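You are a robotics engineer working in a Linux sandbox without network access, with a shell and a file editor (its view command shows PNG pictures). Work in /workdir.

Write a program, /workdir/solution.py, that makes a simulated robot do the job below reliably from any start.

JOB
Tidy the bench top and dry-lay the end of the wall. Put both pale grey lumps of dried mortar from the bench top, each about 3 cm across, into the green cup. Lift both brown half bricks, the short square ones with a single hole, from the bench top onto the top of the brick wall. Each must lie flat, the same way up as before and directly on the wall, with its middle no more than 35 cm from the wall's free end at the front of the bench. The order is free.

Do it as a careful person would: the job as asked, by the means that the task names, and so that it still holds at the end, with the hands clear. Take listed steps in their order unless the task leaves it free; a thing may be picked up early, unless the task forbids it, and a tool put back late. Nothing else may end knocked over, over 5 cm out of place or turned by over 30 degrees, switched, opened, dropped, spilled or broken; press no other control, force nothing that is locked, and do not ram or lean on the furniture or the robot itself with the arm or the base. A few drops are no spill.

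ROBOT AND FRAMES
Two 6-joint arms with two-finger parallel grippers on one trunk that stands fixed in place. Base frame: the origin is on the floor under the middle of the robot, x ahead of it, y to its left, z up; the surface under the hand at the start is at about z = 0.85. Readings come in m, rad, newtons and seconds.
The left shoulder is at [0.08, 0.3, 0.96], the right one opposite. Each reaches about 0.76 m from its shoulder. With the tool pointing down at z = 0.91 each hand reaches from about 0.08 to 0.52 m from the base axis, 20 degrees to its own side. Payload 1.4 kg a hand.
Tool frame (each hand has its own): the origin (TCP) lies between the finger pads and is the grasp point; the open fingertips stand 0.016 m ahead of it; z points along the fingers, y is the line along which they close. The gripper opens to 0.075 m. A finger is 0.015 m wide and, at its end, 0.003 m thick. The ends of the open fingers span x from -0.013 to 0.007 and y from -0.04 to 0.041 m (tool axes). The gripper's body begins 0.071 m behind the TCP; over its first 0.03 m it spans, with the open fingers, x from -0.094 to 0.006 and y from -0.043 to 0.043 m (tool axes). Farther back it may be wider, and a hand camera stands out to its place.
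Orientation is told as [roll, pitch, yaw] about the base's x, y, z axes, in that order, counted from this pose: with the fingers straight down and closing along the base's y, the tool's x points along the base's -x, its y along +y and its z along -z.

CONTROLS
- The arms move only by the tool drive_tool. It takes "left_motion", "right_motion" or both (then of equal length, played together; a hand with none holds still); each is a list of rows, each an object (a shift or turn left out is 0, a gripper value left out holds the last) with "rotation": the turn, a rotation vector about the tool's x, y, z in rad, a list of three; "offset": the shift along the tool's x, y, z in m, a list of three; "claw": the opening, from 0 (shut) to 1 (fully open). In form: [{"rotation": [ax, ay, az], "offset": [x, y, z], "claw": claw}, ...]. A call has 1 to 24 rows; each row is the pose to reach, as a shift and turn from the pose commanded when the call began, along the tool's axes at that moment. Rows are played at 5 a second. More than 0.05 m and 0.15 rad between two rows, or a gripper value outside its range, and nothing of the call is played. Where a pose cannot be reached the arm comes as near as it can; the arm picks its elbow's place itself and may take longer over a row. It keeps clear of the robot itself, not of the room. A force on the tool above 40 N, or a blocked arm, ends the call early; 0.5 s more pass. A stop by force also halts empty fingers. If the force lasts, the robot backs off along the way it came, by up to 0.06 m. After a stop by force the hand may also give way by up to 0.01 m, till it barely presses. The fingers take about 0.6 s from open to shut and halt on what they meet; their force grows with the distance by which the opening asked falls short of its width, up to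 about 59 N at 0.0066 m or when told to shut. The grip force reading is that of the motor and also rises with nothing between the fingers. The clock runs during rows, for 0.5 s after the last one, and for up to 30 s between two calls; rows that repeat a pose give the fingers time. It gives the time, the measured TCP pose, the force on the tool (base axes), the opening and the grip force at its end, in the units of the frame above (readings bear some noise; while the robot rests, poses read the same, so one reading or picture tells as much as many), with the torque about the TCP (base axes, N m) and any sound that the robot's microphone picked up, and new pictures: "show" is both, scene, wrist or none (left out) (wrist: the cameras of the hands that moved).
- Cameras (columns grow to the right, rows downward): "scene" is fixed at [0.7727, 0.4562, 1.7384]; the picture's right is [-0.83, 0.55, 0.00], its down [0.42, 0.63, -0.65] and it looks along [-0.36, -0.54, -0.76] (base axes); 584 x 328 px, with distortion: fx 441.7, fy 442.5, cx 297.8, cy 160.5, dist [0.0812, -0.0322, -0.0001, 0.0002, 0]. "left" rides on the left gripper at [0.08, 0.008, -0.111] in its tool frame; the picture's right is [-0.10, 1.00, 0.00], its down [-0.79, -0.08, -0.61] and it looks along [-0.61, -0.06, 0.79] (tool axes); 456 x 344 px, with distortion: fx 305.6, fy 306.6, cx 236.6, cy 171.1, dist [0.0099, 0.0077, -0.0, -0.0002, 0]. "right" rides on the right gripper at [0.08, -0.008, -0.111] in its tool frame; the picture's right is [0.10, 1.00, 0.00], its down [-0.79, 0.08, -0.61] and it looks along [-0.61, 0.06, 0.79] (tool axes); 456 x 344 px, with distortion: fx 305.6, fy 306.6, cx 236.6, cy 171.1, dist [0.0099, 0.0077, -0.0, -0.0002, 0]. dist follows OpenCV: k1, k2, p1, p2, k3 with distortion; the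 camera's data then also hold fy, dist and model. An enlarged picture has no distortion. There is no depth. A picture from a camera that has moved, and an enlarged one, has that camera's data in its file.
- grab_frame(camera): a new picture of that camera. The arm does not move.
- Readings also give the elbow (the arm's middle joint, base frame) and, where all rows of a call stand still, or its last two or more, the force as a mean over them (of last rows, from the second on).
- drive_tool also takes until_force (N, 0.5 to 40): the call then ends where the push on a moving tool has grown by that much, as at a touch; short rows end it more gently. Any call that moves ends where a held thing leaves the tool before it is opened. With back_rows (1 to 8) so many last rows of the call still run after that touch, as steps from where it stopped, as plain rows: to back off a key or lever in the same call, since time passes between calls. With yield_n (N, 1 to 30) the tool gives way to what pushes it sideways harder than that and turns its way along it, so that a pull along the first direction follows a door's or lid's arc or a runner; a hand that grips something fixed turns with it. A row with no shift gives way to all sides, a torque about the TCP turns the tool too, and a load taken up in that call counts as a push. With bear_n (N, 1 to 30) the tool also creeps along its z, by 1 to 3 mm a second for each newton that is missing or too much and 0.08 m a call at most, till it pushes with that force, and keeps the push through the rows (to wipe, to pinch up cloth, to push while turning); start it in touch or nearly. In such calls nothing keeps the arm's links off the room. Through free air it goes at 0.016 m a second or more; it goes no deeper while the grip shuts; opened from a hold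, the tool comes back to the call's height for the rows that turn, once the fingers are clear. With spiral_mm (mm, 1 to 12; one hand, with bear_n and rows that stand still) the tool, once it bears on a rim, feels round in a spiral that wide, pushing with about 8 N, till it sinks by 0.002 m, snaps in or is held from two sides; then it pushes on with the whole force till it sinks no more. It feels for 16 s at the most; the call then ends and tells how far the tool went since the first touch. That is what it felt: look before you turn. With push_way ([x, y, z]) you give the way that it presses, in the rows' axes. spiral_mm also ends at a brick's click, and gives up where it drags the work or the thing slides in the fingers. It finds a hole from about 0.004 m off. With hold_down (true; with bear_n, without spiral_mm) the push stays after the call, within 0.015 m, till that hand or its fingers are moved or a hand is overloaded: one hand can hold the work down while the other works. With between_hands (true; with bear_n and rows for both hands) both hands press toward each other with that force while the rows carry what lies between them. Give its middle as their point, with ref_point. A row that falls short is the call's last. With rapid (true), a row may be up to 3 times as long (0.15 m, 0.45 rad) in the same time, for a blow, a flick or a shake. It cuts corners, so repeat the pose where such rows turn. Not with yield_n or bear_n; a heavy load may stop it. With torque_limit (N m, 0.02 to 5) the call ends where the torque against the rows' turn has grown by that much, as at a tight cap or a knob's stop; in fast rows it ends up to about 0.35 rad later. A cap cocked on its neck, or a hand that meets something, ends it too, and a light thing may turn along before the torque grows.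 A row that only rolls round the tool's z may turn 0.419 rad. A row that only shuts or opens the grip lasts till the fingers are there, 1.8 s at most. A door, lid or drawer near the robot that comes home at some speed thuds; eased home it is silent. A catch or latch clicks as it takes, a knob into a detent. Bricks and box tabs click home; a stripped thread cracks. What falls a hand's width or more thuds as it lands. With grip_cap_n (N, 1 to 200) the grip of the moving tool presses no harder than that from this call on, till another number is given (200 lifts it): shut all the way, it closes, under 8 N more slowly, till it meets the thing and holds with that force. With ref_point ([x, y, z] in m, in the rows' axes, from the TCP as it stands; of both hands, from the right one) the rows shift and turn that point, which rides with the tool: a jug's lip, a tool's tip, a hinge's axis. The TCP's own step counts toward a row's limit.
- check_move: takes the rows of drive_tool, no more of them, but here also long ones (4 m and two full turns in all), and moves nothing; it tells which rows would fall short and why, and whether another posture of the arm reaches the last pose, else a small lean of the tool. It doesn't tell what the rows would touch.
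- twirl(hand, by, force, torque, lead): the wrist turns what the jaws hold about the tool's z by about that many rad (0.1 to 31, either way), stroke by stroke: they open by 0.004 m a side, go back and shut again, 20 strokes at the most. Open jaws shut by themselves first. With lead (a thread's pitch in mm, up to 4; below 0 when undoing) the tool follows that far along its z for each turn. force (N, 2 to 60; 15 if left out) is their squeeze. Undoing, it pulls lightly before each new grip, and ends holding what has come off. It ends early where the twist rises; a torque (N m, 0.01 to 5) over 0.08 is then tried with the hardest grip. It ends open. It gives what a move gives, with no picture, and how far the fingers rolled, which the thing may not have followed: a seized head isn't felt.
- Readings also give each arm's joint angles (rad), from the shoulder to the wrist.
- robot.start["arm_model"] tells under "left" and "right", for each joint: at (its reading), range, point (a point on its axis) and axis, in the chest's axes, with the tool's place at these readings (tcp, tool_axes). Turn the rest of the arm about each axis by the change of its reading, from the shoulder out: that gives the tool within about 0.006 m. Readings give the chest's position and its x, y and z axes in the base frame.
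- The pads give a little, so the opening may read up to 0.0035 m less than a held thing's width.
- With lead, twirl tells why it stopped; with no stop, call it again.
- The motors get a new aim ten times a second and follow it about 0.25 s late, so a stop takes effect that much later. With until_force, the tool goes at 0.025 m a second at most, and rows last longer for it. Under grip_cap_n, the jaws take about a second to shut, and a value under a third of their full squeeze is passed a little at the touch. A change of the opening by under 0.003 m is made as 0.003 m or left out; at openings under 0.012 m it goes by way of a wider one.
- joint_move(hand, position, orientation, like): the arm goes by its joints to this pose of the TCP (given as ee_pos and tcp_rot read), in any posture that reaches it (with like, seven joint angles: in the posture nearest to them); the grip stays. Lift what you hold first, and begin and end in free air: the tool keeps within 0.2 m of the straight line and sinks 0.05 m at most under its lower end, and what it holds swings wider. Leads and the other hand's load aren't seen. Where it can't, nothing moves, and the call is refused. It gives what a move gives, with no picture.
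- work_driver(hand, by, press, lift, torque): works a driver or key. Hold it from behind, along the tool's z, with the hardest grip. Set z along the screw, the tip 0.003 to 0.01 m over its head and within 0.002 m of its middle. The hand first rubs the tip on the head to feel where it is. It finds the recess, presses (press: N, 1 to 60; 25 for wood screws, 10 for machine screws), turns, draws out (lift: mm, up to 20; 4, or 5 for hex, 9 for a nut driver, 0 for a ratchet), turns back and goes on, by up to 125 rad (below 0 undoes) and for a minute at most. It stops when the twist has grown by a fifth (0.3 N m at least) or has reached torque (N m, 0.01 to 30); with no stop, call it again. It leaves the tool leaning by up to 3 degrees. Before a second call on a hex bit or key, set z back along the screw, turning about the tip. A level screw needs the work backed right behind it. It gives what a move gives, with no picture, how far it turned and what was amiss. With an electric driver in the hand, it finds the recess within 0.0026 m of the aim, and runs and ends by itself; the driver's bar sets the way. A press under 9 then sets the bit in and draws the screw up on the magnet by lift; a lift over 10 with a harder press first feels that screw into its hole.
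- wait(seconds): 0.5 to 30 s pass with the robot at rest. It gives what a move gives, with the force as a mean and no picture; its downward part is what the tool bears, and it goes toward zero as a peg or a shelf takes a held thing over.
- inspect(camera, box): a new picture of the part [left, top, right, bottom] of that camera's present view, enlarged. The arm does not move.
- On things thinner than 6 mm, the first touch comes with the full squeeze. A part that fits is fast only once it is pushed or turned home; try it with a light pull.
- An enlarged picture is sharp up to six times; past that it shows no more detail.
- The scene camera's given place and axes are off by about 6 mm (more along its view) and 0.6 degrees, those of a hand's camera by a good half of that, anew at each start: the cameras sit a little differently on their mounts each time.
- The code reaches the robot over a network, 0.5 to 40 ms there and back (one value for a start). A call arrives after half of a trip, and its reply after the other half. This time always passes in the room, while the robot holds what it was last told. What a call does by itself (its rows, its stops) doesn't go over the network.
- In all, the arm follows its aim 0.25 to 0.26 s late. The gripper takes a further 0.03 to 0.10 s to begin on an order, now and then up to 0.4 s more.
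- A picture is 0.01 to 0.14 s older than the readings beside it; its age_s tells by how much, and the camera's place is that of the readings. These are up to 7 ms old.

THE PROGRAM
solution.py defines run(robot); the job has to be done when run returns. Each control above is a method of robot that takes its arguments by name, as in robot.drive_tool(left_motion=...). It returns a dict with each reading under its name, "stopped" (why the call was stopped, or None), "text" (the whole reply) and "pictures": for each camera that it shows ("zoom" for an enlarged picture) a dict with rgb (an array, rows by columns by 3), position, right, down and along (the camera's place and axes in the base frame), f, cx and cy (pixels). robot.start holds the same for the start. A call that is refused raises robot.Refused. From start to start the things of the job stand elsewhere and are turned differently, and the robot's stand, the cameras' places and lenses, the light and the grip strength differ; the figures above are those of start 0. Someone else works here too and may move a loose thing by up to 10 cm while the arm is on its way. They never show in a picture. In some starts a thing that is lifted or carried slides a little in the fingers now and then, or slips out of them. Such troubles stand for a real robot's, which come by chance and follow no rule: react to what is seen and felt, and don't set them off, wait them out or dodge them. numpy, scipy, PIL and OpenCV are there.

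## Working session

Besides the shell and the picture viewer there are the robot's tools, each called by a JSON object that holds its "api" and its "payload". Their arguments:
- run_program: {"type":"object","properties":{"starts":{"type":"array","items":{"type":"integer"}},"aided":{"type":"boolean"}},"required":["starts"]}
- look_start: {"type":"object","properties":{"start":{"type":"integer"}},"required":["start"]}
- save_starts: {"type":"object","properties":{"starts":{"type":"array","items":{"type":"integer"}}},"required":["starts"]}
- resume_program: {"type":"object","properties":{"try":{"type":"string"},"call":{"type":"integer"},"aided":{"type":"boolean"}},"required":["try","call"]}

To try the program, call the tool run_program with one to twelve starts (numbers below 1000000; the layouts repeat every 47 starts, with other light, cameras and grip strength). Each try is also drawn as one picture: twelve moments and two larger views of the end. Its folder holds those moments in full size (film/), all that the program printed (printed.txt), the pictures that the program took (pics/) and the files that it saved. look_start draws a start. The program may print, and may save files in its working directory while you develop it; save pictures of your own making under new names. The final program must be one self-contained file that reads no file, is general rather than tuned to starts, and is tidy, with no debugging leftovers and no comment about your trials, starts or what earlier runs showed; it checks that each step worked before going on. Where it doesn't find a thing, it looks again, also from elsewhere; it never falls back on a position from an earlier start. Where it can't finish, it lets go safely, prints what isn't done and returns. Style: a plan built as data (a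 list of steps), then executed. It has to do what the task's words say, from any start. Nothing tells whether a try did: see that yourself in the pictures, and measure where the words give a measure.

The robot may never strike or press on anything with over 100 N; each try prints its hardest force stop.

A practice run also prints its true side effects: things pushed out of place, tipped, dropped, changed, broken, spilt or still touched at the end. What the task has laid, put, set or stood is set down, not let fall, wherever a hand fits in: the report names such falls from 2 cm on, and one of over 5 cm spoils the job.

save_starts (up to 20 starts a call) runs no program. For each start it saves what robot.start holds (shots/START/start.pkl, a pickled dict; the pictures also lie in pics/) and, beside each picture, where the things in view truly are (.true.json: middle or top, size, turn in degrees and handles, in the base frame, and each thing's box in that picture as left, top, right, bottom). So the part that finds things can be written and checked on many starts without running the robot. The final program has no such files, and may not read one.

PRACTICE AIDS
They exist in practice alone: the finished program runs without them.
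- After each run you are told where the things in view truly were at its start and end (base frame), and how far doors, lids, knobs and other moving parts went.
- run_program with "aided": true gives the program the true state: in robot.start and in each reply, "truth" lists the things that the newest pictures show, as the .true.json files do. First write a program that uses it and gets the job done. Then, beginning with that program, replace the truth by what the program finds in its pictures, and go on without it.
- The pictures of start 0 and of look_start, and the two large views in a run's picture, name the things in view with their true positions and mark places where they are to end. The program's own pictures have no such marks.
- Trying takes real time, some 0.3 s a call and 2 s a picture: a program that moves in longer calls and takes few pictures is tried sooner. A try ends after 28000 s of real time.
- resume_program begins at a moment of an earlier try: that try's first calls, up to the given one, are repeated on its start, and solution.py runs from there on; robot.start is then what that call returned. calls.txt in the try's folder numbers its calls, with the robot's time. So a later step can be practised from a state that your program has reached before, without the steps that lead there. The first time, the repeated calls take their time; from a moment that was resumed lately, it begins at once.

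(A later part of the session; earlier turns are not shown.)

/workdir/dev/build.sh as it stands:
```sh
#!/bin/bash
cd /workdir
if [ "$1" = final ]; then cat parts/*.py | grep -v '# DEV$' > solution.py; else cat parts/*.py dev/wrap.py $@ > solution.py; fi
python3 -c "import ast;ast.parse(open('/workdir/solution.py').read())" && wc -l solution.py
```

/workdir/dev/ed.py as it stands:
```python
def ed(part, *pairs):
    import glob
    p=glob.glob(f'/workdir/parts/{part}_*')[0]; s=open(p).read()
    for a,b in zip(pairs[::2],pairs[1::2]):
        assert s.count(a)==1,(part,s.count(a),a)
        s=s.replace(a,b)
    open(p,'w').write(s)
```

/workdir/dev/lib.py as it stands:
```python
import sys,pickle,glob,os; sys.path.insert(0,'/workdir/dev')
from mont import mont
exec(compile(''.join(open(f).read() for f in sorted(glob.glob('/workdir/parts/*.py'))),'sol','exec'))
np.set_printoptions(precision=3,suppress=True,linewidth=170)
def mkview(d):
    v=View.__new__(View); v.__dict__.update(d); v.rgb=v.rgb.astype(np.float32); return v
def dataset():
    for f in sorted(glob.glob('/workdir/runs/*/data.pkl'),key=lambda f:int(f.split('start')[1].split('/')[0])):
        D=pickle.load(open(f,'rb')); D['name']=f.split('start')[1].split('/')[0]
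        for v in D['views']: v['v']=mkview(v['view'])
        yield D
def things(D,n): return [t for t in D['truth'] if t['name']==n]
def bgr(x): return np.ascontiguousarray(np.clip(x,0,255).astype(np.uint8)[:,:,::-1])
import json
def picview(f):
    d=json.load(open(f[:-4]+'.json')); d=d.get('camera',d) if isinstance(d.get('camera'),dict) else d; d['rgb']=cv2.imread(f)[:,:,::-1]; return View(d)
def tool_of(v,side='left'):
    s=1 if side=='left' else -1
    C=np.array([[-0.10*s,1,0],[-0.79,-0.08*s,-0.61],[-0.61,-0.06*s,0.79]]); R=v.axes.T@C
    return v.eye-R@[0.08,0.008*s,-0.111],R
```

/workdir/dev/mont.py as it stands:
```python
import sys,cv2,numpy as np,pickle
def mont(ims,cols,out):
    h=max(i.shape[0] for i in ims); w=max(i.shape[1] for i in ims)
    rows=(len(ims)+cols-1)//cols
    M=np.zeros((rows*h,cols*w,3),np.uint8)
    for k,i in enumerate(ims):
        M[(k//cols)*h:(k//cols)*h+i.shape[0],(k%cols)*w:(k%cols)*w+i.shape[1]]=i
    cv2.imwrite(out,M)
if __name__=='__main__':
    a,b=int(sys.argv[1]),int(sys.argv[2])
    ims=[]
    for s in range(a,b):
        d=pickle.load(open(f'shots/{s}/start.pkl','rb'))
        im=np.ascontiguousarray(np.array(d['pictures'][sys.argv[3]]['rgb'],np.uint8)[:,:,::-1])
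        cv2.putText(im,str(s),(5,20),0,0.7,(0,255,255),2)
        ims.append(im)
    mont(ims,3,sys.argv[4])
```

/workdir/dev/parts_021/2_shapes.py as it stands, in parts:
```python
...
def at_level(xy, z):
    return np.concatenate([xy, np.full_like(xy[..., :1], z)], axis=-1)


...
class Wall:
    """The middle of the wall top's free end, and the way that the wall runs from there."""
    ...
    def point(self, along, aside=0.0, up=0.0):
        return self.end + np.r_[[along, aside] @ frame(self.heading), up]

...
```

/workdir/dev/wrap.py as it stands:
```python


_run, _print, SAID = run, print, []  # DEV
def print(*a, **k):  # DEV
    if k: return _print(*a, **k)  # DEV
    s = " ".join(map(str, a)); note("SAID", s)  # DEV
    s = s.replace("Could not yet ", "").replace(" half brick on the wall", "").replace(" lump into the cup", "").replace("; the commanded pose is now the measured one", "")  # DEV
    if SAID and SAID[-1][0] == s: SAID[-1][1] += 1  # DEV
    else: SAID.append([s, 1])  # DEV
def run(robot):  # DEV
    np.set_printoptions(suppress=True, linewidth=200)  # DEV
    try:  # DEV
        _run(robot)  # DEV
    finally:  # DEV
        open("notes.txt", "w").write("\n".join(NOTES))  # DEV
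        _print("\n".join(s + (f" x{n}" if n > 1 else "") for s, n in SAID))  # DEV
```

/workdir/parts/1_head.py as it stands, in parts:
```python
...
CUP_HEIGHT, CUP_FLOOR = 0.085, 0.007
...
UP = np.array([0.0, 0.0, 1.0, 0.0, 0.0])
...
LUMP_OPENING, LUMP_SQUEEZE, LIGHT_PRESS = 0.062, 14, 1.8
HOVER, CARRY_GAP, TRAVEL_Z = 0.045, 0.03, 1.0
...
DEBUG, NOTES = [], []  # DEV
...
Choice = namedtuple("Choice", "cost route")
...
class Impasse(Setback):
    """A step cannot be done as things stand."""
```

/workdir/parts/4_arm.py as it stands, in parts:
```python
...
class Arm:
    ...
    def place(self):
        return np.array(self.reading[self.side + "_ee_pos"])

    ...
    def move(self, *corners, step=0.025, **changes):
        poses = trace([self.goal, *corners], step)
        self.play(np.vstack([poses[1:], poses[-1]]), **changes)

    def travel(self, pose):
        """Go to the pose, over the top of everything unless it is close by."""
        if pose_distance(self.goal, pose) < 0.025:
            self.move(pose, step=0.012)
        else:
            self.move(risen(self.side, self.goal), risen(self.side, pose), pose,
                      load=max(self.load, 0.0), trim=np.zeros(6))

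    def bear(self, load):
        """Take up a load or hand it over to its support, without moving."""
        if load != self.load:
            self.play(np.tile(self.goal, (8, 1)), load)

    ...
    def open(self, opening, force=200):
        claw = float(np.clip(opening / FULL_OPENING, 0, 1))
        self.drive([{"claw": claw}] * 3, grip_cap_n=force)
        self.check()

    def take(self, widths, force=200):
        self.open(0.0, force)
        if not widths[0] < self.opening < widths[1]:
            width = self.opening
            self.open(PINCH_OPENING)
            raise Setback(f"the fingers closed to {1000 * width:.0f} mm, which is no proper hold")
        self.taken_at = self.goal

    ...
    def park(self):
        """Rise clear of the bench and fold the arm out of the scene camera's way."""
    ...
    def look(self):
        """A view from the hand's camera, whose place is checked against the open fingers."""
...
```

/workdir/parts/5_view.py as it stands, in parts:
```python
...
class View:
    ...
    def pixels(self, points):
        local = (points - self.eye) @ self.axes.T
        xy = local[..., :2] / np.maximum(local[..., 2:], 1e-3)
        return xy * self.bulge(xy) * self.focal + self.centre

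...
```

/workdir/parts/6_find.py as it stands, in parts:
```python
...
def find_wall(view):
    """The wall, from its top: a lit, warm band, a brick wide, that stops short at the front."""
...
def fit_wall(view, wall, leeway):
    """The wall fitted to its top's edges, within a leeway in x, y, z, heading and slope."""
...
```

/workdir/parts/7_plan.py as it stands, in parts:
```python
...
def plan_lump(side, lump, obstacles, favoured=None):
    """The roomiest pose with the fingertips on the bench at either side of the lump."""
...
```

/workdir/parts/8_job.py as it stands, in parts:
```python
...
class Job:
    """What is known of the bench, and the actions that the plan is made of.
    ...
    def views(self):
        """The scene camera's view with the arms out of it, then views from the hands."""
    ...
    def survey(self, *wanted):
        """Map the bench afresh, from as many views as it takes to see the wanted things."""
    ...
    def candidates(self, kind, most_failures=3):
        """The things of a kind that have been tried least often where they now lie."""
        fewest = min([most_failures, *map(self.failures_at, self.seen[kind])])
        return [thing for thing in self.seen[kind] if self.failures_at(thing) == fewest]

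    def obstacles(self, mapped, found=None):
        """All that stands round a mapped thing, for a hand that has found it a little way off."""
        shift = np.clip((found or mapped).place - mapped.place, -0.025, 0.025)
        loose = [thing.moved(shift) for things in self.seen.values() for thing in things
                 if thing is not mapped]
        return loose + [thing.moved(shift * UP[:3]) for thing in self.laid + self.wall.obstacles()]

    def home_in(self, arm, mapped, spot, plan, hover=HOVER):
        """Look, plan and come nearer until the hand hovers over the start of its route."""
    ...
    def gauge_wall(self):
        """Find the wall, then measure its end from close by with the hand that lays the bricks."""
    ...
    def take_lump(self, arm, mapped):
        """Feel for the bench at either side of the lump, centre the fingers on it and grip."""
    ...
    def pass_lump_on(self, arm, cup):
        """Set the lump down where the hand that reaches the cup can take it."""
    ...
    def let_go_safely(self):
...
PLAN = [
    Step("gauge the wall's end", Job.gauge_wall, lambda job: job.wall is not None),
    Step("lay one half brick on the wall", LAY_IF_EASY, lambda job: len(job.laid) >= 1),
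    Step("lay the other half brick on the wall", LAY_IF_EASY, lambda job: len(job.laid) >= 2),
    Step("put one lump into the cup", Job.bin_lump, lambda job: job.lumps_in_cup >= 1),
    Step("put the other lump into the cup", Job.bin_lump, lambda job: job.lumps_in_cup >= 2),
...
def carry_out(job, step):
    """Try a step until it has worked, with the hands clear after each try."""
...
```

View /workdir/dev/m.png

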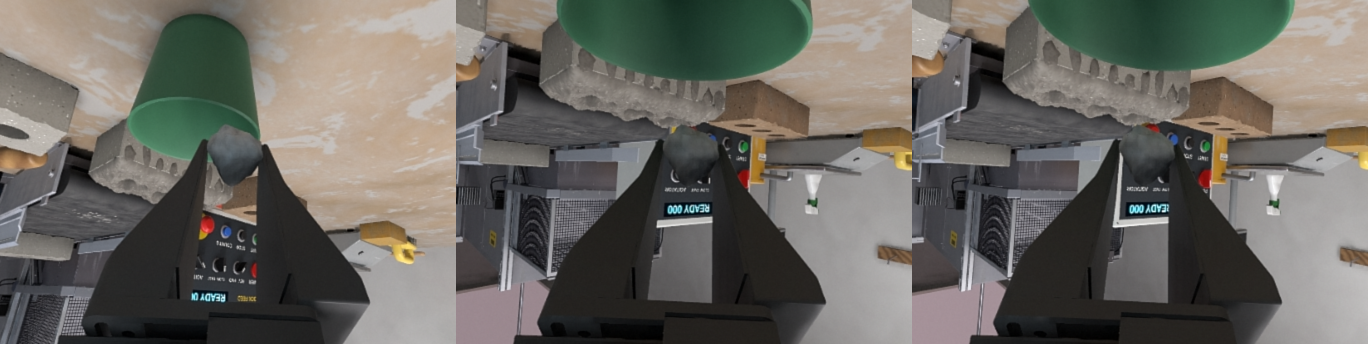

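```bash
cd /workdir && cat > dev/e5.py <<'EOF'
from ed import ed
ed(7,'''    """The pose that holds a lump as near to the cup's floor as the hand fits in."""''','''    """A route from the cup's mouth down as near to its floor as the hand fits in."""''',
'''+ 0.1 * lean + 0.08 * turn**2
''','''+ 0.1 * lean + 0.08 * turn**2
    costs += 30 * np.clip(height - 0.018, 0, None)
''','''ahead[costs.argmin()])  # DEV
    return Choice(costs.min(), poses[[costs.argmin()]])''','''ahead[costs.argmin()])  # DEV
    floor = poses[costs.argmin()]
    return Choice(costs.min(), [floor + (cup.place[2] - 0.013 - floor[2]) * UP, floor])''')
ed(8,'spot, plan, hover=HOVER):','spot, plan):','route[0] + hover * UP','route[0] + HOVER * UP','favoured + hover * UP','favoured + HOVER * UP',
'''        cup, (pose,) = self.home_in(arm, mapped, spot_cup, plan, hover=CUP_HEIGHT)
        self.failures.pop()
        arm.move(pose + 0.03 * UP, step=0.01)
''','''        cup, (mouth, pose) = self.home_in(arm, mapped, spot_cup, plan)
        self.failures.pop()
        arm.move(mouth - 0.008 * UP, step=0.01)
''','arm.move(pose + CUP_HEIGHT * UP, step=0.008)','arm.move(mouth + HOVER * UP, step=0.008)',
'''        costs = {(lump, side): plan_lump(side, lump, self.obstacles(lump)).cost + min(at_cup[side], 3)
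                 for lump in self.candidates("lumps")[:2] for side in self.arms}
        lump, side = min(costs, key=costs.get)
        if min(at_cup.values()) == np.inf:
            raise Impasse("neither hand reaches into the cup")
''','''        by_relay = min(at_cup.values()) + 0.6
        if by_relay == np.inf:
            raise Impasse("neither hand reaches into the cup")
        costs = {(lump, side): (plan_lump(side, lump, self.obstacles(lump)).cost
                                + min(at_cup[side], by_relay))
                 for lump in self.candidates("lumps")[:2] for side in self.arms}
        lump, side = min(costs, key=costs.get)
''','if at_cup[side] == np.inf:','if at_cup[side] > by_relay:',
'''        arm.take((min(1.55''','''        for eased in LIGHT_PRESS * np.arange(3):
            arm.open(0.0, LUMP_SQUEEZE)
            if arm.opening < WIDEST_LUMP:
                break
            arm.bear(eased)
        arm.take((min(1.55''','0.022), 0.04), LUMP','0.022), WIDEST_LUMP), LUMP',
'''            rough = find_wall(view)
            if rough is not None:
                arm.travel(np.r_[rough.point(-0.02, 0.055, 0.07), rough.heading, 0.3])
                self.wall = fit_wall(arm.look(), rough, [0.05, 0.05, 0.03, 0.12, 0.12])
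                arm.park()
            if self.wall is not None:
                if count == 0:
                    self.scene_error = at_level((rough.end - self.wall.end)[:2], 0)
                    self.wall = replace(self.wall, heading=rough.heading)
                return
''','''            wall = rough = find_wall(view)
            for aside in (0.055, 0.025, 0.02):
                if wall is not None:
                    arm.travel(np.r_[wall.point(-0.02, aside, 0.07), rough.heading, 0.3])
                    wall = fit_wall(arm.look(), wall, [0.05, 0.05, 0.03, 0.12, 0.12])
            arm.park()
            if wall is not None:
                self.wall = wall
                if count == 0:
                    self.scene_error = rough.end - wall.end
                    self.wall = replace(wall, heading=rough.heading)
                return
''')
ed(1,'LUMP_RISE = 0.009','LUMP_RISE, WIDEST_LUMP = 0.009, 0.038')
EOF
cd dev && python3 e5.py && cd .. && cat > dev/exp_wall.py <<'EOF'
def _run(robot):
    job=Job(robot); job.gauge_wall()
    T=[t for t in robot.grab_frame(camera='scene')['truth'] if 'wall' in t['name']]
    print([n[9:-12] for n in NOTES if n.startswith('wall fit')][1:])
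    job.survey('lumps','cups'); cup=job.seen['cups'][0]; arm=job.arms['right']
    lump=min(job.seen['lumps'],key=lambda l:l.place[1])
    try:
        job.take_lump(arm,lump); job.seen['lumps'].remove(lump); job.pass_lump_on(arm,cup)
    except Setback as e: print(e)
    job.let_go_safely()
    for s in PLAN[3:5]: carry_out(job,s)
EOF
dev/build.sh dev/exp_wall.py
```

```text
1401 solution.py
```

{"api": "run_program", "payload": {"starts": [17,19,47,57,59], "aided": true}}

```text
start 17: the program ran to its end; ended at 222 s after 159 calls; force stops 0; side effects: none; picture: runs/024_start17/film.png
truly, at the start (base frame, m): mortar dropping middle [0.526, 0.033, 0.86], turned -118.0 degrees; mixing cup middle [0.514, 0.256, 0.893], turned 2.0 degrees; mortar dropping middle [0.438, -0.017, 0.858], turned -120.0 degrees; half brick middle [0.586, -0.257, 0.878], turned 159.0 degrees; brick wall top top [0.6, -0.441, 0.894], turned -90.0 degrees; half brick middle [0.651, -0.131, 0.878], turned 93.0 degrees; mortared block middle [0.656, 0.285, 0.887], turned -88.0 degrees; concrete block middle [0.656, 0.03, 0.878], turned -87.0 degrees; face brick middle [0.656, 0.54, 0.878], turned -94.0 degrees
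truly, at the end (base frame, m): mortar dropping middle [0.49, 0.267, 0.864], turned -164.0 degrees; mixing cup middle [0.514, 0.256, 0.893], turned 2.0 degrees; mortar dropping middle [0.516, 0.255, 0.862], turned -162.0 degrees; half brick middle [0.586, -0.257, 0.878], turned 159.0 degrees; brick wall top top [0.6, -0.441, 0.894], turned -90.0 degrees; half brick middle [0.651, -0.131, 0.878], turned 93.0 degrees
['[ 0.4039 -0.435   0.8832 -0.0643  0.0551', '[ 0.408  -0.4341  0.8824 -0.0659  0.0865', '[ 0.4102 -0.4344  0.8798 -0.063   0.0394']

start 19: the program ran to its end; ended at 554 s after 352 calls; force stops 0; side effects: none; picture: runs/024_start19/film.png
truly, at the start (base frame, m): mortar dropping middle [0.449, -0.006, 0.86], turned 86.0 degrees; mixing cup middle [0.511, 0.281, 0.893], turned 102.0 degrees; mortar dropping middle [0.492, 0.14, 0.858], turned -88.0 degrees; half brick middle [0.505, -0.197, 0.878], turned -74.0 degrees; brick wall top top [0.5, -0.391, 0.894], turned -90.0 degrees; half brick middle [0.553, -0.037, 0.878], turned 27.0 degrees; mortared block middle [0.718, 0.335, 0.887], turned -88.0 degrees; concrete block middle [0.718, 0.08, 0.878], turned -87.0 degrees
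truly, at the end (base frame, m): mortar dropping middle [0.579, 0.238, 0.859], turned 155.0 degrees; mixing cup middle [0.511, 0.281, 0.893], turned 102.0 degrees; mortar dropping middle [0.523, 0.28, 0.862], turned -15.0 degrees; half brick middle [0.505, -0.197, 0.878], turned -74.0 degrees; brick wall top top [0.5, -0.391, 0.894], turned -90.0 degrees; half brick middle [0.553, -0.037, 0.878], turned 27.0 degrees
['[ 0.2946 -0.3702  0.9162  0.0128 -0.016', '[ 0.3163 -0.3893  0.8894  0.0168 -0.0181', '[ 0.3662 -0.3896  0.9113  0.0077  0.0989']
it is no longer where it was mapped
put one: it is no longer where it was mapped
put the other: the hand's camera does not show the lump
put the other: there is no room or reach for the hand x3
While clearing the left hand: stopped in row 5 (left hand): the held thing left the tool
put the other: the hand's camera does not show the lump x2
put the other: there is no room or reach for the hand

start 47: the program ran to its end; ended at 242 s after 181 calls; force stops 0; side effects: none; picture: runs/024_start47/film.png
truly, at the start (base frame, m): mortar dropping middle [0.504, -0.114, 0.86], turned -133.0 degrees; mixing cup middle [0.512, 0.122, 0.893], turned -149.0 degrees; mortar dropping middle [0.452, 0.011, 0.858], turned -155.0 degrees; half brick middle [0.557, -0.311, 0.878], turned -81.0 degrees; half brick middle [0.596, -0.13, 0.878], turned -90.0 degrees; mortared block middle [0.711, 0.235, 0.887], turned -88.0 degrees; face brick middle [0.711, 0.49, 0.878], turned -94.0 degrees; concrete block middle [0.711, -0.02, 0.878], turned -87.0 degrees
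truly, at the end (base frame, m): mortar dropping middle [0.535, 0.102, 0.866], turned -151.0 degrees; mixing cup middle [0.513, 0.121, 0.893], turned -147.0 degrees; mortar dropping middle [0.513, 0.122, 0.862], turned -155.0 degrees; half brick middle [0.557, -0.311, 0.878], turned -81.0 degrees; brick wall top top [0.5, -0.491, 0.894], turned -90.0 degrees; half brick middle [0.57, -0.192, 0.878], turned -90.0 degrees
['[ 0.2864 -0.4622  0.924   0.0447 -0.0169', '[ 0.3113 -0.4865  0.8974  0.0479 -0.0233', '[ 0.3608 -0.4781  0.9157 -0.01    0.092 ']
it is no longer where it was mapped
put one: it is no longer where it was mapped

start 57: the program ran to its end; ended at 222 s after 165 calls; force stops 0; side effects: none; picture: runs/024_start57/film.png
truly, at the start (base frame, m): mortar dropping middle [0.412, -0.026, 0.86], turned 149.0 degrees; mixing cup middle [0.424, 0.192, 0.893], turned 2.0 degrees; mortar dropping middle [0.46, -0.032, 0.858], turned -91.0 degrees; half brick middle [0.433, -0.297, 0.878], turned 5.0 degrees; brick wall top top [0.5, -0.491, 0.894], turned -90.0 degrees; half brick middle [0.44, -0.14, 0.878], turned 4.0 degrees; mortared block middle [0.665, 0.197, 0.887], turned -88.0 degrees; concrete block middle [0.665, -0.058, 0.878], turned -87.0 degrees
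truly, at the end (base frame, m): mortar dropping middle [0.428, 0.17, 0.863], turned -149.0 degrees; mixing cup middle [0.426, 0.192, 0.893], turned 0.0 degrees; mortar dropping middle [0.418, 0.197, 0.862], turned -83.0 degrees; half brick middle [0.433, -0.297, 0.878], turned 5.0 degrees; brick wall top top [0.5, -0.491, 0.894], turned -90.0 degrees; half brick middle [0.44, -0.14, 0.878], turned 4.0 degrees
['[ 0.3138 -0.4929  0.8904  0.0395  0.0028', '[ 0.3148 -0.4905  0.8901  0.0312  0.0025', '[ 0.315  -0.4906  0.8894  0.0285  0.0069']

start 59: the program ran to its end; ended at 222 s after 167 calls; force stops 0; side effects: none; picture: runs/024_start59/film.png
truly, at the start (base frame, m): mortar dropping middle [0.434, -0.104, 0.86], turned -129.0 degrees; mixing cup middle [0.414, 0.105, 0.893], turned -177.0 degrees; mortar dropping middle [0.553, 0.006, 0.858], turned 2.0 degrees; half brick middle [0.525, -0.239, 0.878], turned 107.0 degrees; brick wall top top [0.55, -0.441, 0.894], turned -90.0 degrees; half brick middle [0.575, -0.091, 0.878], turned 106.0 degrees; face brick middle [0.715, 0.501, 0.878], turned -94.0 degrees; concrete block middle [0.715, -0.009, 0.878], turned -87.0 degrees
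truly, at the end (base frame, m): mortar dropping middle [0.425, 0.123, 0.864], turned -150.0 degrees; mixing cup middle [0.414, 0.105, 0.893], turned -177.0 degrees; mortar dropping middle [0.417, 0.099, 0.865], turned 6.0 degrees; half brick middle [0.525, -0.239, 0.878], turned 107.0 degrees; brick wall top top [0.55, -0.441, 0.894], turned -90.0 degrees; half brick middle [0.575, -0.091, 0.878], turned 106.0 degrees
['[ 0.3605 -0.4484  0.8951 -0.0295 -0.0252', '[ 0.3672 -0.4508  0.887  -0.036  -0.0173', '[ 0.3652 -0.4492  0.889  -0.0389 -0.0143']
```

```bash
cd /workdir && cat > dev/w1.py <<'EOF'
exec(open('/workdir/dev/lib.py').read())
import re
ims=[]
for d in sys.argv[1:]:
  fits=[(np.array(re.search(r'\[(.*?)\]',l)[1].split(),float),l.split(']')[1]) for l in open(f'runs/{d}/notes.txt') if l.startswith('wall fit')]
  for k in (2,3):
    f=sorted(glob.glob(f'runs/{d}/pics/*right.png'))[k]; v=picview(f); im=cv2.imread(f); x=fits[k][0]; print(fits[k])
    m=[np.array(re.search(r'\[(.*?)\]',l)[1].split(),float) for l in open(f'runs/{d}/notes.txt') if l.startswith('mount')][k-1]
    v.eye+=tool_of(v,'right')[1]@m
    P=x[:3]+Rotation.from_euler('ZY',x[3:]).apply([[.28,-.046,0],[0,-.046,0],[0,.046,0],[.28,.046,0]])
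    cv2.polylines(im,[v.pixels(P).round().astype(np.int32)],False,(0,255,0)); ims.append(im[:,:380])
mont(ims,4,'dev/m.png')
EOF
python3 dev/w1.py 024_start47 024_start19; grep -B5 -m1 "SAID.*no room" runs/024_start19/notes.txt | cut -c1-200; grep -A1 "^=====" runs/024_start19/notes.txt | grep survey | cut -c70-330
```

```text
(array([ 0.311, -0.486,  0.897,  0.048, -0.023]), ' -0.6969 53\n')
(array([ 0.361, -0.478,  0.916, -0.01 ,  0.092]), ' -0.8493 49\n')
(array([ 0.316, -0.389,  0.889,  0.017, -0.018]), ' -0.6999 47\n')
(array([ 0.366, -0.39 ,  0.911,  0.008,  0.099]), ' -0.8718 60\n')
    left 23 goal [ 0.5197  0.2758  1.     -0.0527  0.3   ] miss [-1. -2.  2. -6.  3.] w 0.0238 F [-0.3, -1.4, 0.0]  
look [('mortar dropping', [0.524, 0.271, 0.997]), ('mixing cup', [0.511, 0.281, 0.893]), ('mortar dropping', [0.523, 0.28, 0.862]), ('half brick', [0.505, -0.197, 0.878]), ('half brick', [0.553, -0.03
mount [-0.004   0.      0.0023] 4.4137
spotted [0.5076 0.2819 0.9347] 0.0 mapped [0.5597 0.2737 0.935 ]
cup room -0.0373 0.008 -0.003
SAID Could not yet put the other lump into the cup: there is no room or reach for the hand
.605, -0.338, 0.951]], 'lumps': [[0.543, 0.136, 0.859], [0.5, -0.01, 0.859]], 'cups': [[0.56, 0.274, 0.935]], 'blocks': [[0.765, 0.105, 0.907], [0.768, 0.05, 0.907], [0.761, 0.295, 0.925], [0.792, 0.273, 0.925]]}
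lumps': [[0.543, 0.136, 0.859], [0.5, -0.01, 0.859]], 'cups': [[0.56, 0.274, 0.935]], 'blocks': [[0.765, 0.105, 0.907], [0.768, 0.05, 0.907], [0.761, 0.295, 0.925], [0.792, 0.273, 0.925]]}
.605, -0.338, 0.951]], 'lumps': [[0.5, -0.01, 0.859]], 'cups': [[0.56, 0.274, 0.935]], 'blocks': [[0.765, 0.105, 0.907], [0.768, 0.05, 0.907], [0.761, 0.295, 0.925], [0.792, 0.273, 0.925]]}
.605, -0.338, 0.951]], 'lumps': [[0.5, -0.01, 0.859]], 'cups': [[0.56, 0.274, 0.935]], 'blocks': [[0.765, 0.105, 0.907], [0.768, 0.05, 0.907], [0.761, 0.295, 0.925], [0.792, 0.273, 0.925]]}
.605, -0.338, 0.951]], 'lumps': [[0.5, -0.01, 0.859]], 'cups': [[0.56, 0.274, 0.935]], 'blocks': [[0.765, 0.105, 0.907], [0.768, 0.05, 0.907], [0.761, 0.295, 0.925], [0.792, 0.273, 0.925]]}
.605, -0.338, 0.951]], 'lumps': [[0.498, -0.013, 0.859]], 'cups': [[0.56, 0.274, 0.935]], 'blocks': [[0.765, 0.105, 0.907], [0.768, 0.05, 0.907], [0.761, 0.295, 0.925], [0.792, 0.273, 0.925]]}
.605, -0.338, 0.951]], 'lumps': [[0.63, 0.234, 0.859]], 'cups': [[0.56, 0.274, 0.935]], 'blocks': [[0.765, 0.105, 0.907], [0.768, 0.05, 0.907], [0.761, 0.295, 0.925], [0.792, 0.273, 0.925]]}
.605, -0.338, 0.951]], 'lumps': [[0.63, 0.234, 0.859]], 'cups': [[0.56, 0.274, 0.935]], 'blocks': [[0.765, 0.105, 0.907], [0.768, 0.05, 0.907], [0.761, 0.295, 0.925], [0.792, 0.273, 0.925]]}
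.605, -0.338, 0.951]], 'lumps': [[0.63, 0.234, 0.859]], 'cups': [[0.56, 0.274, 0.935]], 'blocks': [[0.765, 0.105, 0.907], [0.768, 0.05, 0.907], [0.761, 0.295, 0.925], [0.792, 0.273, 0.925]]}
```

View /workdir/dev/m.png

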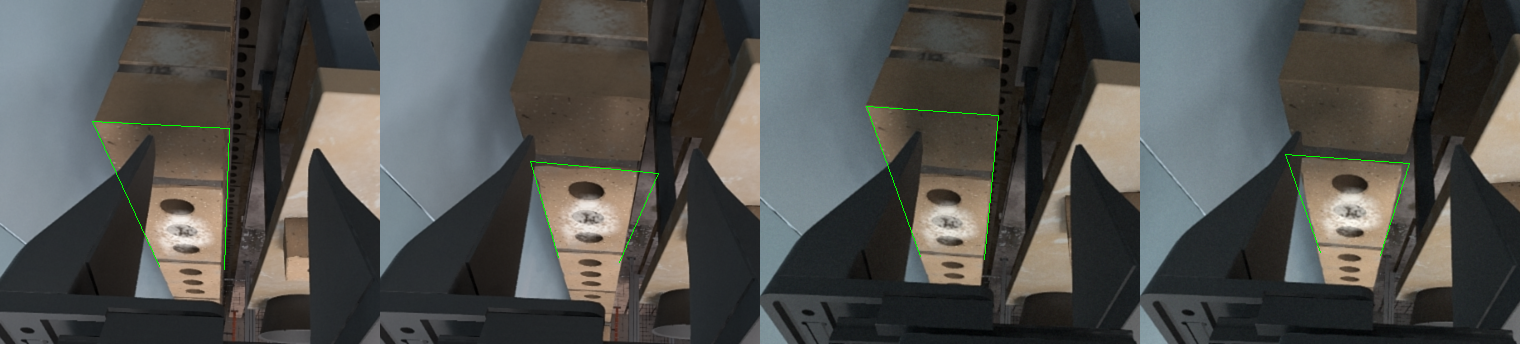

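```bash
cd /workdir && cat > dev/e6.py <<'EOF'
from ed import ed
import glob
def cut(part,a,b,new=''):
    p=glob.glob(f'/workdir/parts/{part}_*')[0]; s=open(p).read(); i=s.index(a); j=s.index(b,i); open(p,'w').write(s[:i]+new+s[j:])
cut(8,'    def gauge_wall','    def lay_brick','''    def gauge_wall(self):
        """Find the wall, then measure its end from close by with the hand that lays the bricks."""
        for count, (view, _) in enumerate(self.views()):
            rough = find_wall(view)
            self.wall = rough and self.measure_wall(self.arms["right"], rough)
            if self.wall is not None:
                if count == 0:
                    self.scene_error = rough.end - self.wall.end
                    self.wall = replace(self.wall, heading=rough.heading)
                return
        raise Impasse("no view shows the wall's end")

    @staticmethod
    def measure_wall(arm, rough):
        """The median of several looks, as the wall's side or the hand's shadow may mislead one."""
        wall, fits = rough, []
        for along, aside in WALL_LOOKOUTS:
            arm.travel(np.r_[wall.point(along, aside if fits else 0.055, 0.07), rough.heading, 0.3])
            fit = fit_wall(arm.look(), rough, [0.045, 0.05, 0.025, 0.12, 0.1])
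            if fit is not None:
                fits.append([*fit.end, fit.heading])
                *end, heading = np.median(fits, axis=0)
                wall = Wall(np.array(end), heading)
        arm.park()
        return wall if fits else None

''')
ed(1,'''
# Pictures.''','''WALL_LOOKOUTS = [(-0.02, 0.055), (-0.06, 0.02), (-0.09, 0.02)]

# Pictures.''')
EOF
cd dev && python3 e6.py && cd .. && dev/build.sh && cat > dev/r.py <<'EOF'
import sys,glob,re,numpy as np
np.set_printoptions(precision=3,suppress=True,linewidth=200)
for d in sorted(glob.glob(f'runs/{sys.argv[1]}_*')):
    N=open(d+'/notes.txt').read().split('\n')
    F=np.array([np.array(re.search(r'\[(.*?)\]',l)[1].split(),float) for l in N if l.startswith('wall fit')])
    print(d[9:],'x',F[:,0],'y',F[:,1],'z',F[1:,2])
EOF
```

```text
1399 solution.py
```

{"api": "run_program", "payload": {"starts": [47,19,48,49,50,51,52,53,54,55,56,58]}}

```text
start 47: the program ran to its end; ended at 302 s after 222 calls; force stops 0; side effects: none; picture: runs/025_start47/film.png
truly, at the start (base frame, m): mortar dropping middle [0.504, -0.114, 0.86], turned -133.0 degrees; mixing cup middle [0.512, 0.122, 0.893], turned -149.0 degrees; mortar dropping middle [0.452, 0.011, 0.858], turned -155.0 degrees; half brick middle [0.557, -0.311, 0.878], turned -81.0 degrees; half brick middle [0.596, -0.13, 0.878], turned -90.0 degrees; mortared block middle [0.711, 0.235, 0.887], turned -88.0 degrees; face brick middle [0.711, 0.49, 0.878], turned -94.0 degrees; concrete block middle [0.711, -0.02, 0.878], turned -87.0 degrees
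truly, at the end (base frame, m): mortar dropping middle [0.492, 0.103, 0.862], turned -64.0 degrees; mixing cup middle [0.512, 0.122, 0.893], turned -149.0 degrees; mortar dropping middle [0.518, 0.122, 0.862], turned 143.0 degrees; half brick middle [0.511, -0.483, 0.922], turned -92.0 degrees; half brick middle [0.386, -0.485, 0.922], turned -92.0 degrees
The job is done.

start 19: the program ran to its end; ended at 948 s after 706 calls; force stops 0; side effects: none; picture: runs/025_start19/film.png
truly, at the start (base frame, m): mortar dropping middle [0.449, -0.006, 0.86], turned 86.0 degrees; mixing cup middle [0.511, 0.281, 0.893], turned 102.0 degrees; mortar dropping middle [0.492, 0.14, 0.858], turned -88.0 degrees; half brick middle [0.505, -0.197, 0.878], turned -74.0 degrees; brick wall top top [0.5, -0.391, 0.894], turned -90.0 degrees; half brick middle [0.553, -0.037, 0.878], turned 27.0 degrees; mortared block middle [0.718, 0.335, 0.887], turned -88.0 degrees; concrete block middle [0.718, 0.08, 0.878], turned -87.0 degrees
truly, at the end (base frame, m): mortar dropping middle [0.515, 0.282, 0.864], turned 160.0 degrees; mixing cup middle [0.51, 0.281, 0.893], turned 103.0 degrees; mortar dropping middle [0.535, 0.298, 0.863], turned -80.0 degrees; half brick middle [0.405, -0.386, 0.922], turned -91.0 degrees; brick wall top top [0.5, -0.391, 0.894], turned -90.0 degrees; half brick middle [0.444, -0.183, 0.878], turned 26.0 degrees
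lay the other: the hand's camera does not show the half brick
lay the other: it is no longer where it was mapped
lay the other: the hand's camera does not show the half brick
lay the other: it is no longer where it was mapped x2
put one: it is no longer where it was mapped x2
lay the other: it is no longer where it was mapped x3
lay the other: the hand's camera does not show the half brick
lay the other: there is no room or reach for the hand
lay the other: the hand's camera does not show the half brick
lay the other: there is no room or reach for the hand
lay the other: the hand's camera does not show the half brick
lay the other: there is no room or reach for the hand
lay the other: the hand's camera does not show the half brick
lay the other: there is no room or reach for the hand
lay the other: no view shows any bricks that could be tried
Not done: lay the other

start 48: the program ran to its end; ended at 260 s after 180 calls; force stops 0; side effects: none; picture: runs/025_start48/film.png
truly, at the start (base frame, m): mortar dropping middle [0.332, 0.078, 0.86], turned 121.0 degrees; mixing cup middle [0.42, 0.222, 0.893], turned 170.0 degrees; mortar dropping middle [0.444, 0.038, 0.858], turned 65.0 degrees; half brick middle [0.46, -0.254, 0.878], turned -74.0 degrees; brick wall top top [0.5, -0.441, 0.894], turned -90.0 degrees; half brick middle [0.421, -0.085, 0.878], turned -90.0 degrees; mortared block middle [0.625, 0.285, 0.887], turned -88.0 degrees; face brick middle [0.625, 0.54, 0.878], turned -94.0 degrees; concrete block middle [0.625, 0.03, 0.878], turned -87.0 degrees; jointing iron middle [0.735, 0.607, 0.864], turned 88.0 degrees; brick trowel middle [0.836, 0.066, 0.883], turned -22.0 degrees
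truly, at the end (base frame, m): mortar dropping middle [0.433, 0.214, 0.868], turned -164.0 degrees; mixing cup middle [0.421, 0.221, 0.893], turned 169.0 degrees; mortar dropping middle [0.412, 0.221, 0.862], turned 165.0 degrees; half brick middle [0.512, -0.439, 0.922], turned -88.0 degrees; half brick middle [0.387, -0.439, 0.922], turned -88.0 degrees
The job is done.

start 49: the program ran to its end; ended at 280 s after 204 calls; force stops 0; side effects: none; picture: runs/025_start49/film.png
truly, at the start (base frame, m): mortar dropping middle [0.524, 0.039, 0.86], turned -80.0 degrees; mixing cup middle [0.482, 0.157, 0.893], turned -88.0 degrees; mortar dropping middle [0.582, 0.0, 0.858], turned 176.0 degrees; half brick middle [0.596, -0.319, 0.878], turned -52.0 degrees; brick wall top top [0.55, -0.491, 0.894], turned -90.0 degrees; half brick middle [0.575, -0.126, 0.878], turned 4.0 degrees; mortared block middle [0.77, 0.235, 0.887], turned -88.0 degrees
truly, at the end (base frame, m): mortar dropping middle [0.475, 0.157, 0.864], turned -74.0 degrees; mixing cup middle [0.481, 0.157, 0.893], turned -87.0 degrees; mortar dropping middle [0.455, 0.146, 0.865], turned 120.0 degrees; half brick middle [0.564, -0.486, 0.922], turned -86.0 degrees; half brick middle [0.442, -0.487, 0.922], turned 4.0 degrees
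The job is done.

start 50: the program ran to its end; ended at 371 s after 257 calls; force stops 0; side effects: none; picture: runs/025_start50/film.png
truly, at the start (base frame, m): mortar dropping middle [0.425, -0.087, 0.86], turned 79.0 degrees; mixing cup middle [0.526, 0.287, 0.893], turned 16.0 degrees; mortar dropping middle [0.494, 0.191, 0.858], turned -79.0 degrees; half brick middle [0.539, -0.148, 0.878], turned 137.0 degrees; brick wall top top [0.6, -0.441, 0.894], turned -90.0 degrees; half brick middle [0.549, 0.013, 0.878], turned 92.0 degrees; mortared block middle [0.671, 0.285, 0.887], turned -88.0 degrees; concrete block middle [0.671, 0.03, 0.878], turned -87.0 degrees
truly, at the end (base frame, m): mortar dropping middle [0.525, 0.287, 0.864], turned 148.0 degrees; mixing cup middle [0.526, 0.287, 0.893], turned 17.0 degrees; mortar dropping middle [0.504, 0.266, 0.862], turned 119.0 degrees; half brick middle [0.614, -0.439, 0.922], turned 92.0 degrees; half brick middle [0.487, -0.439, 0.922], turned 93.0 degrees
lay the other: the hand's camera does not show the half brick
lay the other: stopped in row 6 (right hand): the held thing left the tool
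The job is done.

start 51: the program ran to its end; ended at 260 s after 188 calls; force stops 0; side effects: none; picture: runs/025_start51/film.png
truly, at the start (base frame, m): mortar dropping middle [0.409, 0.042, 0.86], turned 170.0 degrees; mixing cup middle [0.434, 0.283, 0.893], turned 98.0 degrees; mortar dropping middle [0.517, 0.149, 0.858], turned 36.0 degrees; half brick middle [0.591, -0.261, 0.878], turned 177.0 degrees; brick wall top top [0.55, -0.441, 0.894], turned -90.0 degrees; half brick middle [0.417, -0.124, 0.878], turned -32.0 degrees; mortared block middle [0.61, 0.285, 0.887], turned -88.0 degrees; face brick middle [0.61, 0.54, 0.878], turned -94.0 degrees; concrete block middle [0.61, 0.03, 0.878], turned -87.0 degrees; jointing iron middle [0.72, 0.607, 0.864], turned 88.0 degrees; brick trowel middle [0.821, 0.066, 0.883], turned -22.0 degrees
truly, at the end (base frame, m): mortar dropping middle [0.436, 0.282, 0.864], turned 173.0 degrees; mixing cup middle [0.434, 0.283, 0.893], turned 99.0 degrees; mortar dropping middle [0.444, 0.31, 0.862], turned -45.0 degrees; half brick middle [0.549, -0.44, 0.922], turned -179.0 degrees; half brick middle [0.428, -0.441, 0.922], turned -89.0 degrees
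The job is done.

start 52: the program ran to its end; ended at 385 s after 276 calls; force stops 0; side effects: none; picture: runs/025_start52/film.png
truly, at the start (base frame, m): mortar dropping middle [0.521, 0.206, 0.86], turned 92.0 degrees; mixing cup middle [0.569, 0.318, 0.893], turned 160.0 degrees; mortar dropping middle [0.529, 0.012, 0.858], turned 124.0 degrees; half brick middle [0.525, -0.189, 0.878], turned -31.0 degrees; brick wall top top [0.55, -0.391, 0.894], turned -90.0 degrees; half brick middle [0.654, -0.03, 0.878], turned -90.0 degrees; mortared block middle [0.769, 0.335, 0.887], turned -88.0 degrees; concrete block middle [0.769, 0.08, 0.878], turned -87.0 degrees
truly, at the end (base frame, m): mortar dropping middle [0.578, 0.322, 0.864], turned 34.0 degrees; mixing cup middle [0.569, 0.318, 0.893], turned 160.0 degrees; mortar dropping middle [0.572, 0.288, 0.862], turned 177.0 degrees; half brick middle [0.563, -0.383, 0.922], turned -93.0 degrees; half brick middle [0.44, -0.382, 0.922], turned -91.0 degrees
truly, parts that move: emergency stop slides from 0 (shut) to 8 (open) mm: 0 at the start, 0 to 0 on the way, 0 at the end; agitator switch turns from -40 (shut) to 40 (open) degrees: -40 at the start, -40 to -40 on the way, -40 at the end
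lay one: the hand's camera does not show the half brick
lay one: stopped in row 10 (right hand): the held thing left the tool
The job is done.

start 53: the program ran to its end; ended at 312 s after 220 calls; force stops 0; side effects: none; picture: runs/025_start53/film.png
truly, at the start (base frame, m): mortar dropping middle [0.388, 0.053, 0.86], turned -36.0 degrees; mixing cup middle [0.437, 0.265, 0.893], turned 113.0 degrees; mortar dropping middle [0.439, 0.074, 0.858], turned -111.0 degrees; half brick middle [0.604, -0.245, 0.878], turned 131.0 degrees; brick wall top top [0.55, -0.441, 0.894], turned -90.0 degrees; half brick middle [0.411, -0.086, 0.878], turned 52.0 degrees; mortared block middle [0.608, 0.285, 0.887], turned -88.0 degrees; face brick middle [0.608, 0.54, 0.878], turned -94.0 degrees; concrete block middle [0.608, 0.03, 0.878], turned -87.0 degrees; jointing iron middle [0.718, 0.607, 0.864], turned 88.0 degrees; brick trowel middle [0.819, 0.066, 0.883], turned -22.0 degrees
truly, at the end (base frame, m): mortar dropping middle [0.438, 0.265, 0.864], turned -37.0 degrees; mixing cup middle [0.437, 0.265, 0.893], turned 113.0 degrees; mortar dropping middle [0.407, 0.262, 0.865], turned -107.0 degrees; half brick middle [0.431, -0.437, 0.922], turned 86.0 degrees; half brick middle [0.555, -0.438, 0.922], turned -4.0 degrees
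put the other: the fingers closed to 18 mm, which is no proper hold
The job is done.

start 54: the program ran to its end; ended at 287 s after 216 calls; force stops 0; side effects: none; picture: runs/025_start54/film.png
truly, at the start (base frame, m): mortar dropping middle [0.537, 0.117, 0.86], turned 122.0 degrees; mixing cup middle [0.533, 0.293, 0.893], turned -12.0 degrees; mortar dropping middle [0.651, 0.146, 0.858], turned -70.0 degrees; half brick middle [0.611, -0.158, 0.878], turned 13.0 degrees; brick wall top top [0.65, -0.391, 0.894], turned -90.0 degrees; half brick middle [0.538, 0.015, 0.878], turned 34.0 degrees; mortared block middle [0.734, 0.335, 0.887], turned -88.0 degrees; concrete block middle [0.734, 0.08, 0.878], turned -87.0 degrees; face brick middle [0.734, 0.59, 0.878], turned -94.0 degrees
truly, at the end (base frame, m): mortar dropping middle [0.533, 0.296, 0.864], turned 165.0 degrees; mixing cup middle [0.533, 0.293, 0.893], turned -12.0 degrees; mortar dropping middle [0.503, 0.284, 0.864], turned -60.0 degrees; half brick middle [0.658, -0.382, 0.922], turned 0.0 degrees; half brick middle [0.532, -0.384, 0.922], turned 0.0 degrees
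The job is done.

start 55: the program ran to its end; ended at 888 s after 573 calls; force stops 0; side effects: none; picture: runs/025_start55/film.png
truly, at the start (base frame, m): mortar dropping middle [0.54, -0.04, 0.86], turned -80.0 degrees; mixing cup middle [0.588, 0.268, 0.893], turned 70.0 degrees; mortar dropping middle [0.636, 0.073, 0.858], turned -178.0 degrees; half brick middle [0.556, -0.212, 0.878], turned 116.0 degrees; brick wall top top [0.65, -0.391, 0.894], turned -90.0 degrees; half brick middle [0.708, -0.101, 0.878], turned 149.0 degrees; mortared block middle [0.743, 0.335, 0.887], turned -88.0 degrees; concrete block middle [0.743, 0.08, 0.878], turned -87.0 degrees
truly, at the end (base frame, m): mortar dropping middle [0.591, 0.266, 0.864], turned -42.0 degrees; mixing cup middle [0.588, 0.268, 0.893], turned 70.0 degrees; mortar dropping middle [0.613, 0.263, 0.868], turned -138.0 degrees; half brick middle [0.532, -0.388, 0.922], turned 90.0 degrees; brick wall top top [0.65, -0.391, 0.894], turned -90.0 degrees; half brick middle [0.708, -0.101, 0.878], turned 149.0 degrees
lay the other: the hand's camera does not show the half brick x4
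lay the other: no view shows any bricks that could be tried x2
lay the other: the hand's camera does not show the half brick x4
lay the other: no view shows any bricks that could be tried x2
Not done: lay the other

start 56: the program ran to its end; ended at 765 s after 512 calls; force stops 0; side effects: none; picture: runs/025_start56/film.png
truly, at the start (base frame, m): mortar dropping middle [0.601, 0.109, 0.86], turned -80.0 degrees; mixing cup middle [0.577, 0.256, 0.893], turned -171.0 degrees; mortar dropping middle [0.485, 0.141, 0.858], turned 162.0 degrees; half brick middle [0.506, -0.18, 0.878], turned 162.0 degrees; brick wall top top [0.65, -0.391, 0.894], turned -90.0 degrees; half brick middle [0.553, -0.015, 0.878], turned -45.0 degrees; mortared block middle [0.734, 0.335, 0.887], turned -88.0 degrees; concrete block middle [0.734, 0.08, 0.878], turned -87.0 degrees; face brick middle [0.734, 0.59, 0.878], turned -94.0 degrees
truly, at the end (base frame, m): mortar dropping middle [0.554, 0.266, 0.863], turned -159.0 degrees; mixing cup middle [0.577, 0.256, 0.893], turned -171.0 degrees; half brick middle [0.542, -0.192, 0.878], turned 172.0 degrees; brick wall top top [0.65, -0.391, 0.894], turned -90.0 degrees; half brick middle [0.536, -0.391, 0.922], turned -89.0 degrees
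lay one: it is no longer where it was mapped
lay the other: it lies awkwardly, and is left until the lumps are out of its way
lay the other: there is no room or reach for the hand x4
lay the other: no view shows any bricks that could be tried
lay the other: it lies awkwardly, and is left until the lumps are out of its way
lay the other: there is no room or reach for the hand x4
lay the other: no view shows any bricks that could be tried
Not done: lay the other

start 58: the program ran to its end; ended at 288 s after 208 calls; force stops 0; side effects: none; picture: runs/025_start58/film.png
truly, at the start (base frame, m): mortar dropping middle [0.386, 0.073, 0.86], turned -103.0 degrees; mixing cup middle [0.443, 0.272, 0.893], turned 52.0 degrees; mortar dropping middle [0.418, 0.133, 0.858], turned 128.0 degrees; half brick middle [0.566, -0.274, 0.878], turned -159.0 degrees; brick wall top top [0.55, -0.441, 0.894], turned -90.0 degrees; half brick middle [0.496, 0.006, 0.878], turned 170.0 degrees; mortared block middle [0.614, 0.285, 0.887], turned -88.0 degrees; concrete block middle [0.614, 0.03, 0.878], turned -87.0 degrees; face brick middle [0.614, 0.54, 0.878], turned -94.0 degrees
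truly, at the end (base frame, m): mortar dropping middle [0.441, 0.272, 0.864], turned -38.0 degrees; mixing cup middle [0.443, 0.272, 0.893], turned 52.0 degrees; mortar dropping middle [0.414, 0.27, 0.863], turned 61.0 degrees; half brick middle [0.559, -0.431, 0.922], turned -180.0 degrees; half brick middle [0.432, -0.431, 0.922], turned 90.0 degrees
lay the other: it is no longer where it was mapped
The job is done.
```

```bash
cd /workdir && python3 dev/r.py 025; sed -i 's/for k in (2,3)/for k in (1,2,3)/; s/mont(ims,4/mont(ims,3/' dev/w1.py; python3 dev/w1.py 025_start19 025_start48 >/dev/null; grep -B8 -m1 "SAID.*show" runs/025_start55/notes.txt | cut -c1-260; grep -B12 -m1 "SAID.*no room" runs/025_start56/notes.txt | grep -v "^look\|^mount" | cut -c1-260; grep confirm runs/025_start56/notes.txt
```

```text
start19 x [0.332 0.295 0.376 0.35 ] y [-0.372 -0.371 -0.387 -0.388] z [0.915 0.901 0.887]
start47 x [0.312 0.29  0.342 0.327] y [-0.464 -0.466 -0.485 -0.487] z [0.919 0.875 0.885]
start48 x [0.312 0.305 0.325 0.325] y [-0.44  -0.44  -0.436 -0.436] z [0.892 0.869 0.869]
start49 x [0.344 0.364 0.379 0.38 ] y [-0.525 -0.492 -0.486 -0.488] z [0.884 0.869 0.869]
start50 x [0.407 0.413 0.429 0.432] y [-0.469 -0.442 -0.44  -0.44 ] z [0.887 0.87  0.869]
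start51 x [0.372 0.369 0.37  0.357] y [-0.451 -0.447 -0.447 -0.449] z [0.893 0.897 0.909]
start52 x [0.364 0.34  0.39  0.379] y [-0.368 -0.368 -0.385 -0.386] z [0.919 0.869 0.879]
start53 x [0.359 0.37  0.372 0.37 ] y [-0.428 -0.441 -0.438 -0.438] z [0.89  0.889 0.891]
start54 x [0.444 0.46  0.474 0.473] y [-0.387 -0.388 -0.386 -0.387] z [0.895 0.88  0.881]
start55 x [0.461 0.465 0.506 0.476] y [-0.397 -0.393 -0.394 -0.393] z [0.896 0.897 0.891]
start56 x [0.475 0.467 0.481 0.479] y [-0.37  -0.394 -0.392 -0.395] z [0.891 0.882 0.886]
start58 x [0.35  0.357 0.379 0.375] y [-0.432 -0.426 -0.428 -0.428] z [0.89  0.875 0.878]
    right 19 goal [ 0.5907 -0.1447  1.      0.2847  0.65  ] miss [  0.  -2.   5. -11.  12.] w 0.0 F [-4.5, -1.7, -1.8]  
look []
mount [0.001  0.0008 0.0029] 1.3454
spotted [ 0.7131 -0.0942  0.9225] 0.9774 mapped [ 0.7251 -0.1054  0.907 ]
    right 9 goal [ 0.6981 -0.0989  0.9696  0.3053  1.05  ] miss [  0.  -3.  -4. -10.  -4.] w 0.0 F [6.2, 2.6, 2.1]  
    right 2 goal [ 0.6981 -0.0989  0.9696  0.3053  1.05  ] miss [-1. -1. -1. -5. -4.] w 0.0 F [-13.1, -4.3, -3.1]  
look []
mount [0.001  0.0008 0.0029] 1.3454
SAID Could not yet lay the other half brick on the wall: the hand's camera does not show the half brick
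    left 6 goal [ 0.5779  0.2576  0.9672 -0.0817  0.45  ] miss [ 1.  1.  1.  2. 11.] w 0.0 F [-7.2, 2.3, -3.1]  
    left 3 goal [ 0.5779  0.2576  0.9672 -0.0817  0.45  ] miss [1. 1. 1. 2. 9.] w 0.0747 F [-0.1, 0.1, 1.5]  
    left 23 goal [0.17 0.47 1.   1.   0.2 ] miss [ 1.  3.  0.  4. 10.] w 0.0747 F [1.4, -0.1, 1.4]  
===== lay the other half brick on the wall
survey {'bricks': [[0.557, -0.201, 0.907]], 'lumps': [], 'cups': [[0.584, 0.237, 0.935]], 'blocks': [[0.745, 0.038, 0.907], [0.741, 0.092, 0.907], [0.722, 0.289, 0.925]]}
    right 3 goal [ 0.24 -0.28  1.    0.1   0.2 ] miss [ 0.  0. -1.  3. -1.] w 0.0531 F [-1.0, -0.8, -1.3]  
    right 14 goal [ 0.4982 -0.2127  1.      0.1966  0.25  ] miss [ -1.  -2.   3. -12.   8.] w 0.0531 F [-7.1, -1.9, -3.3]  
spotted [ 0.5442 -0.1892  0.9094] 1.4137 mapped [ 0.5571 -0.201   0.907 ]
SAID Could not yet lay the other half brick on the wall: there is no room or reach for the hand
confirm [0.0593 0.004 ] 0.0022 0.0175
```

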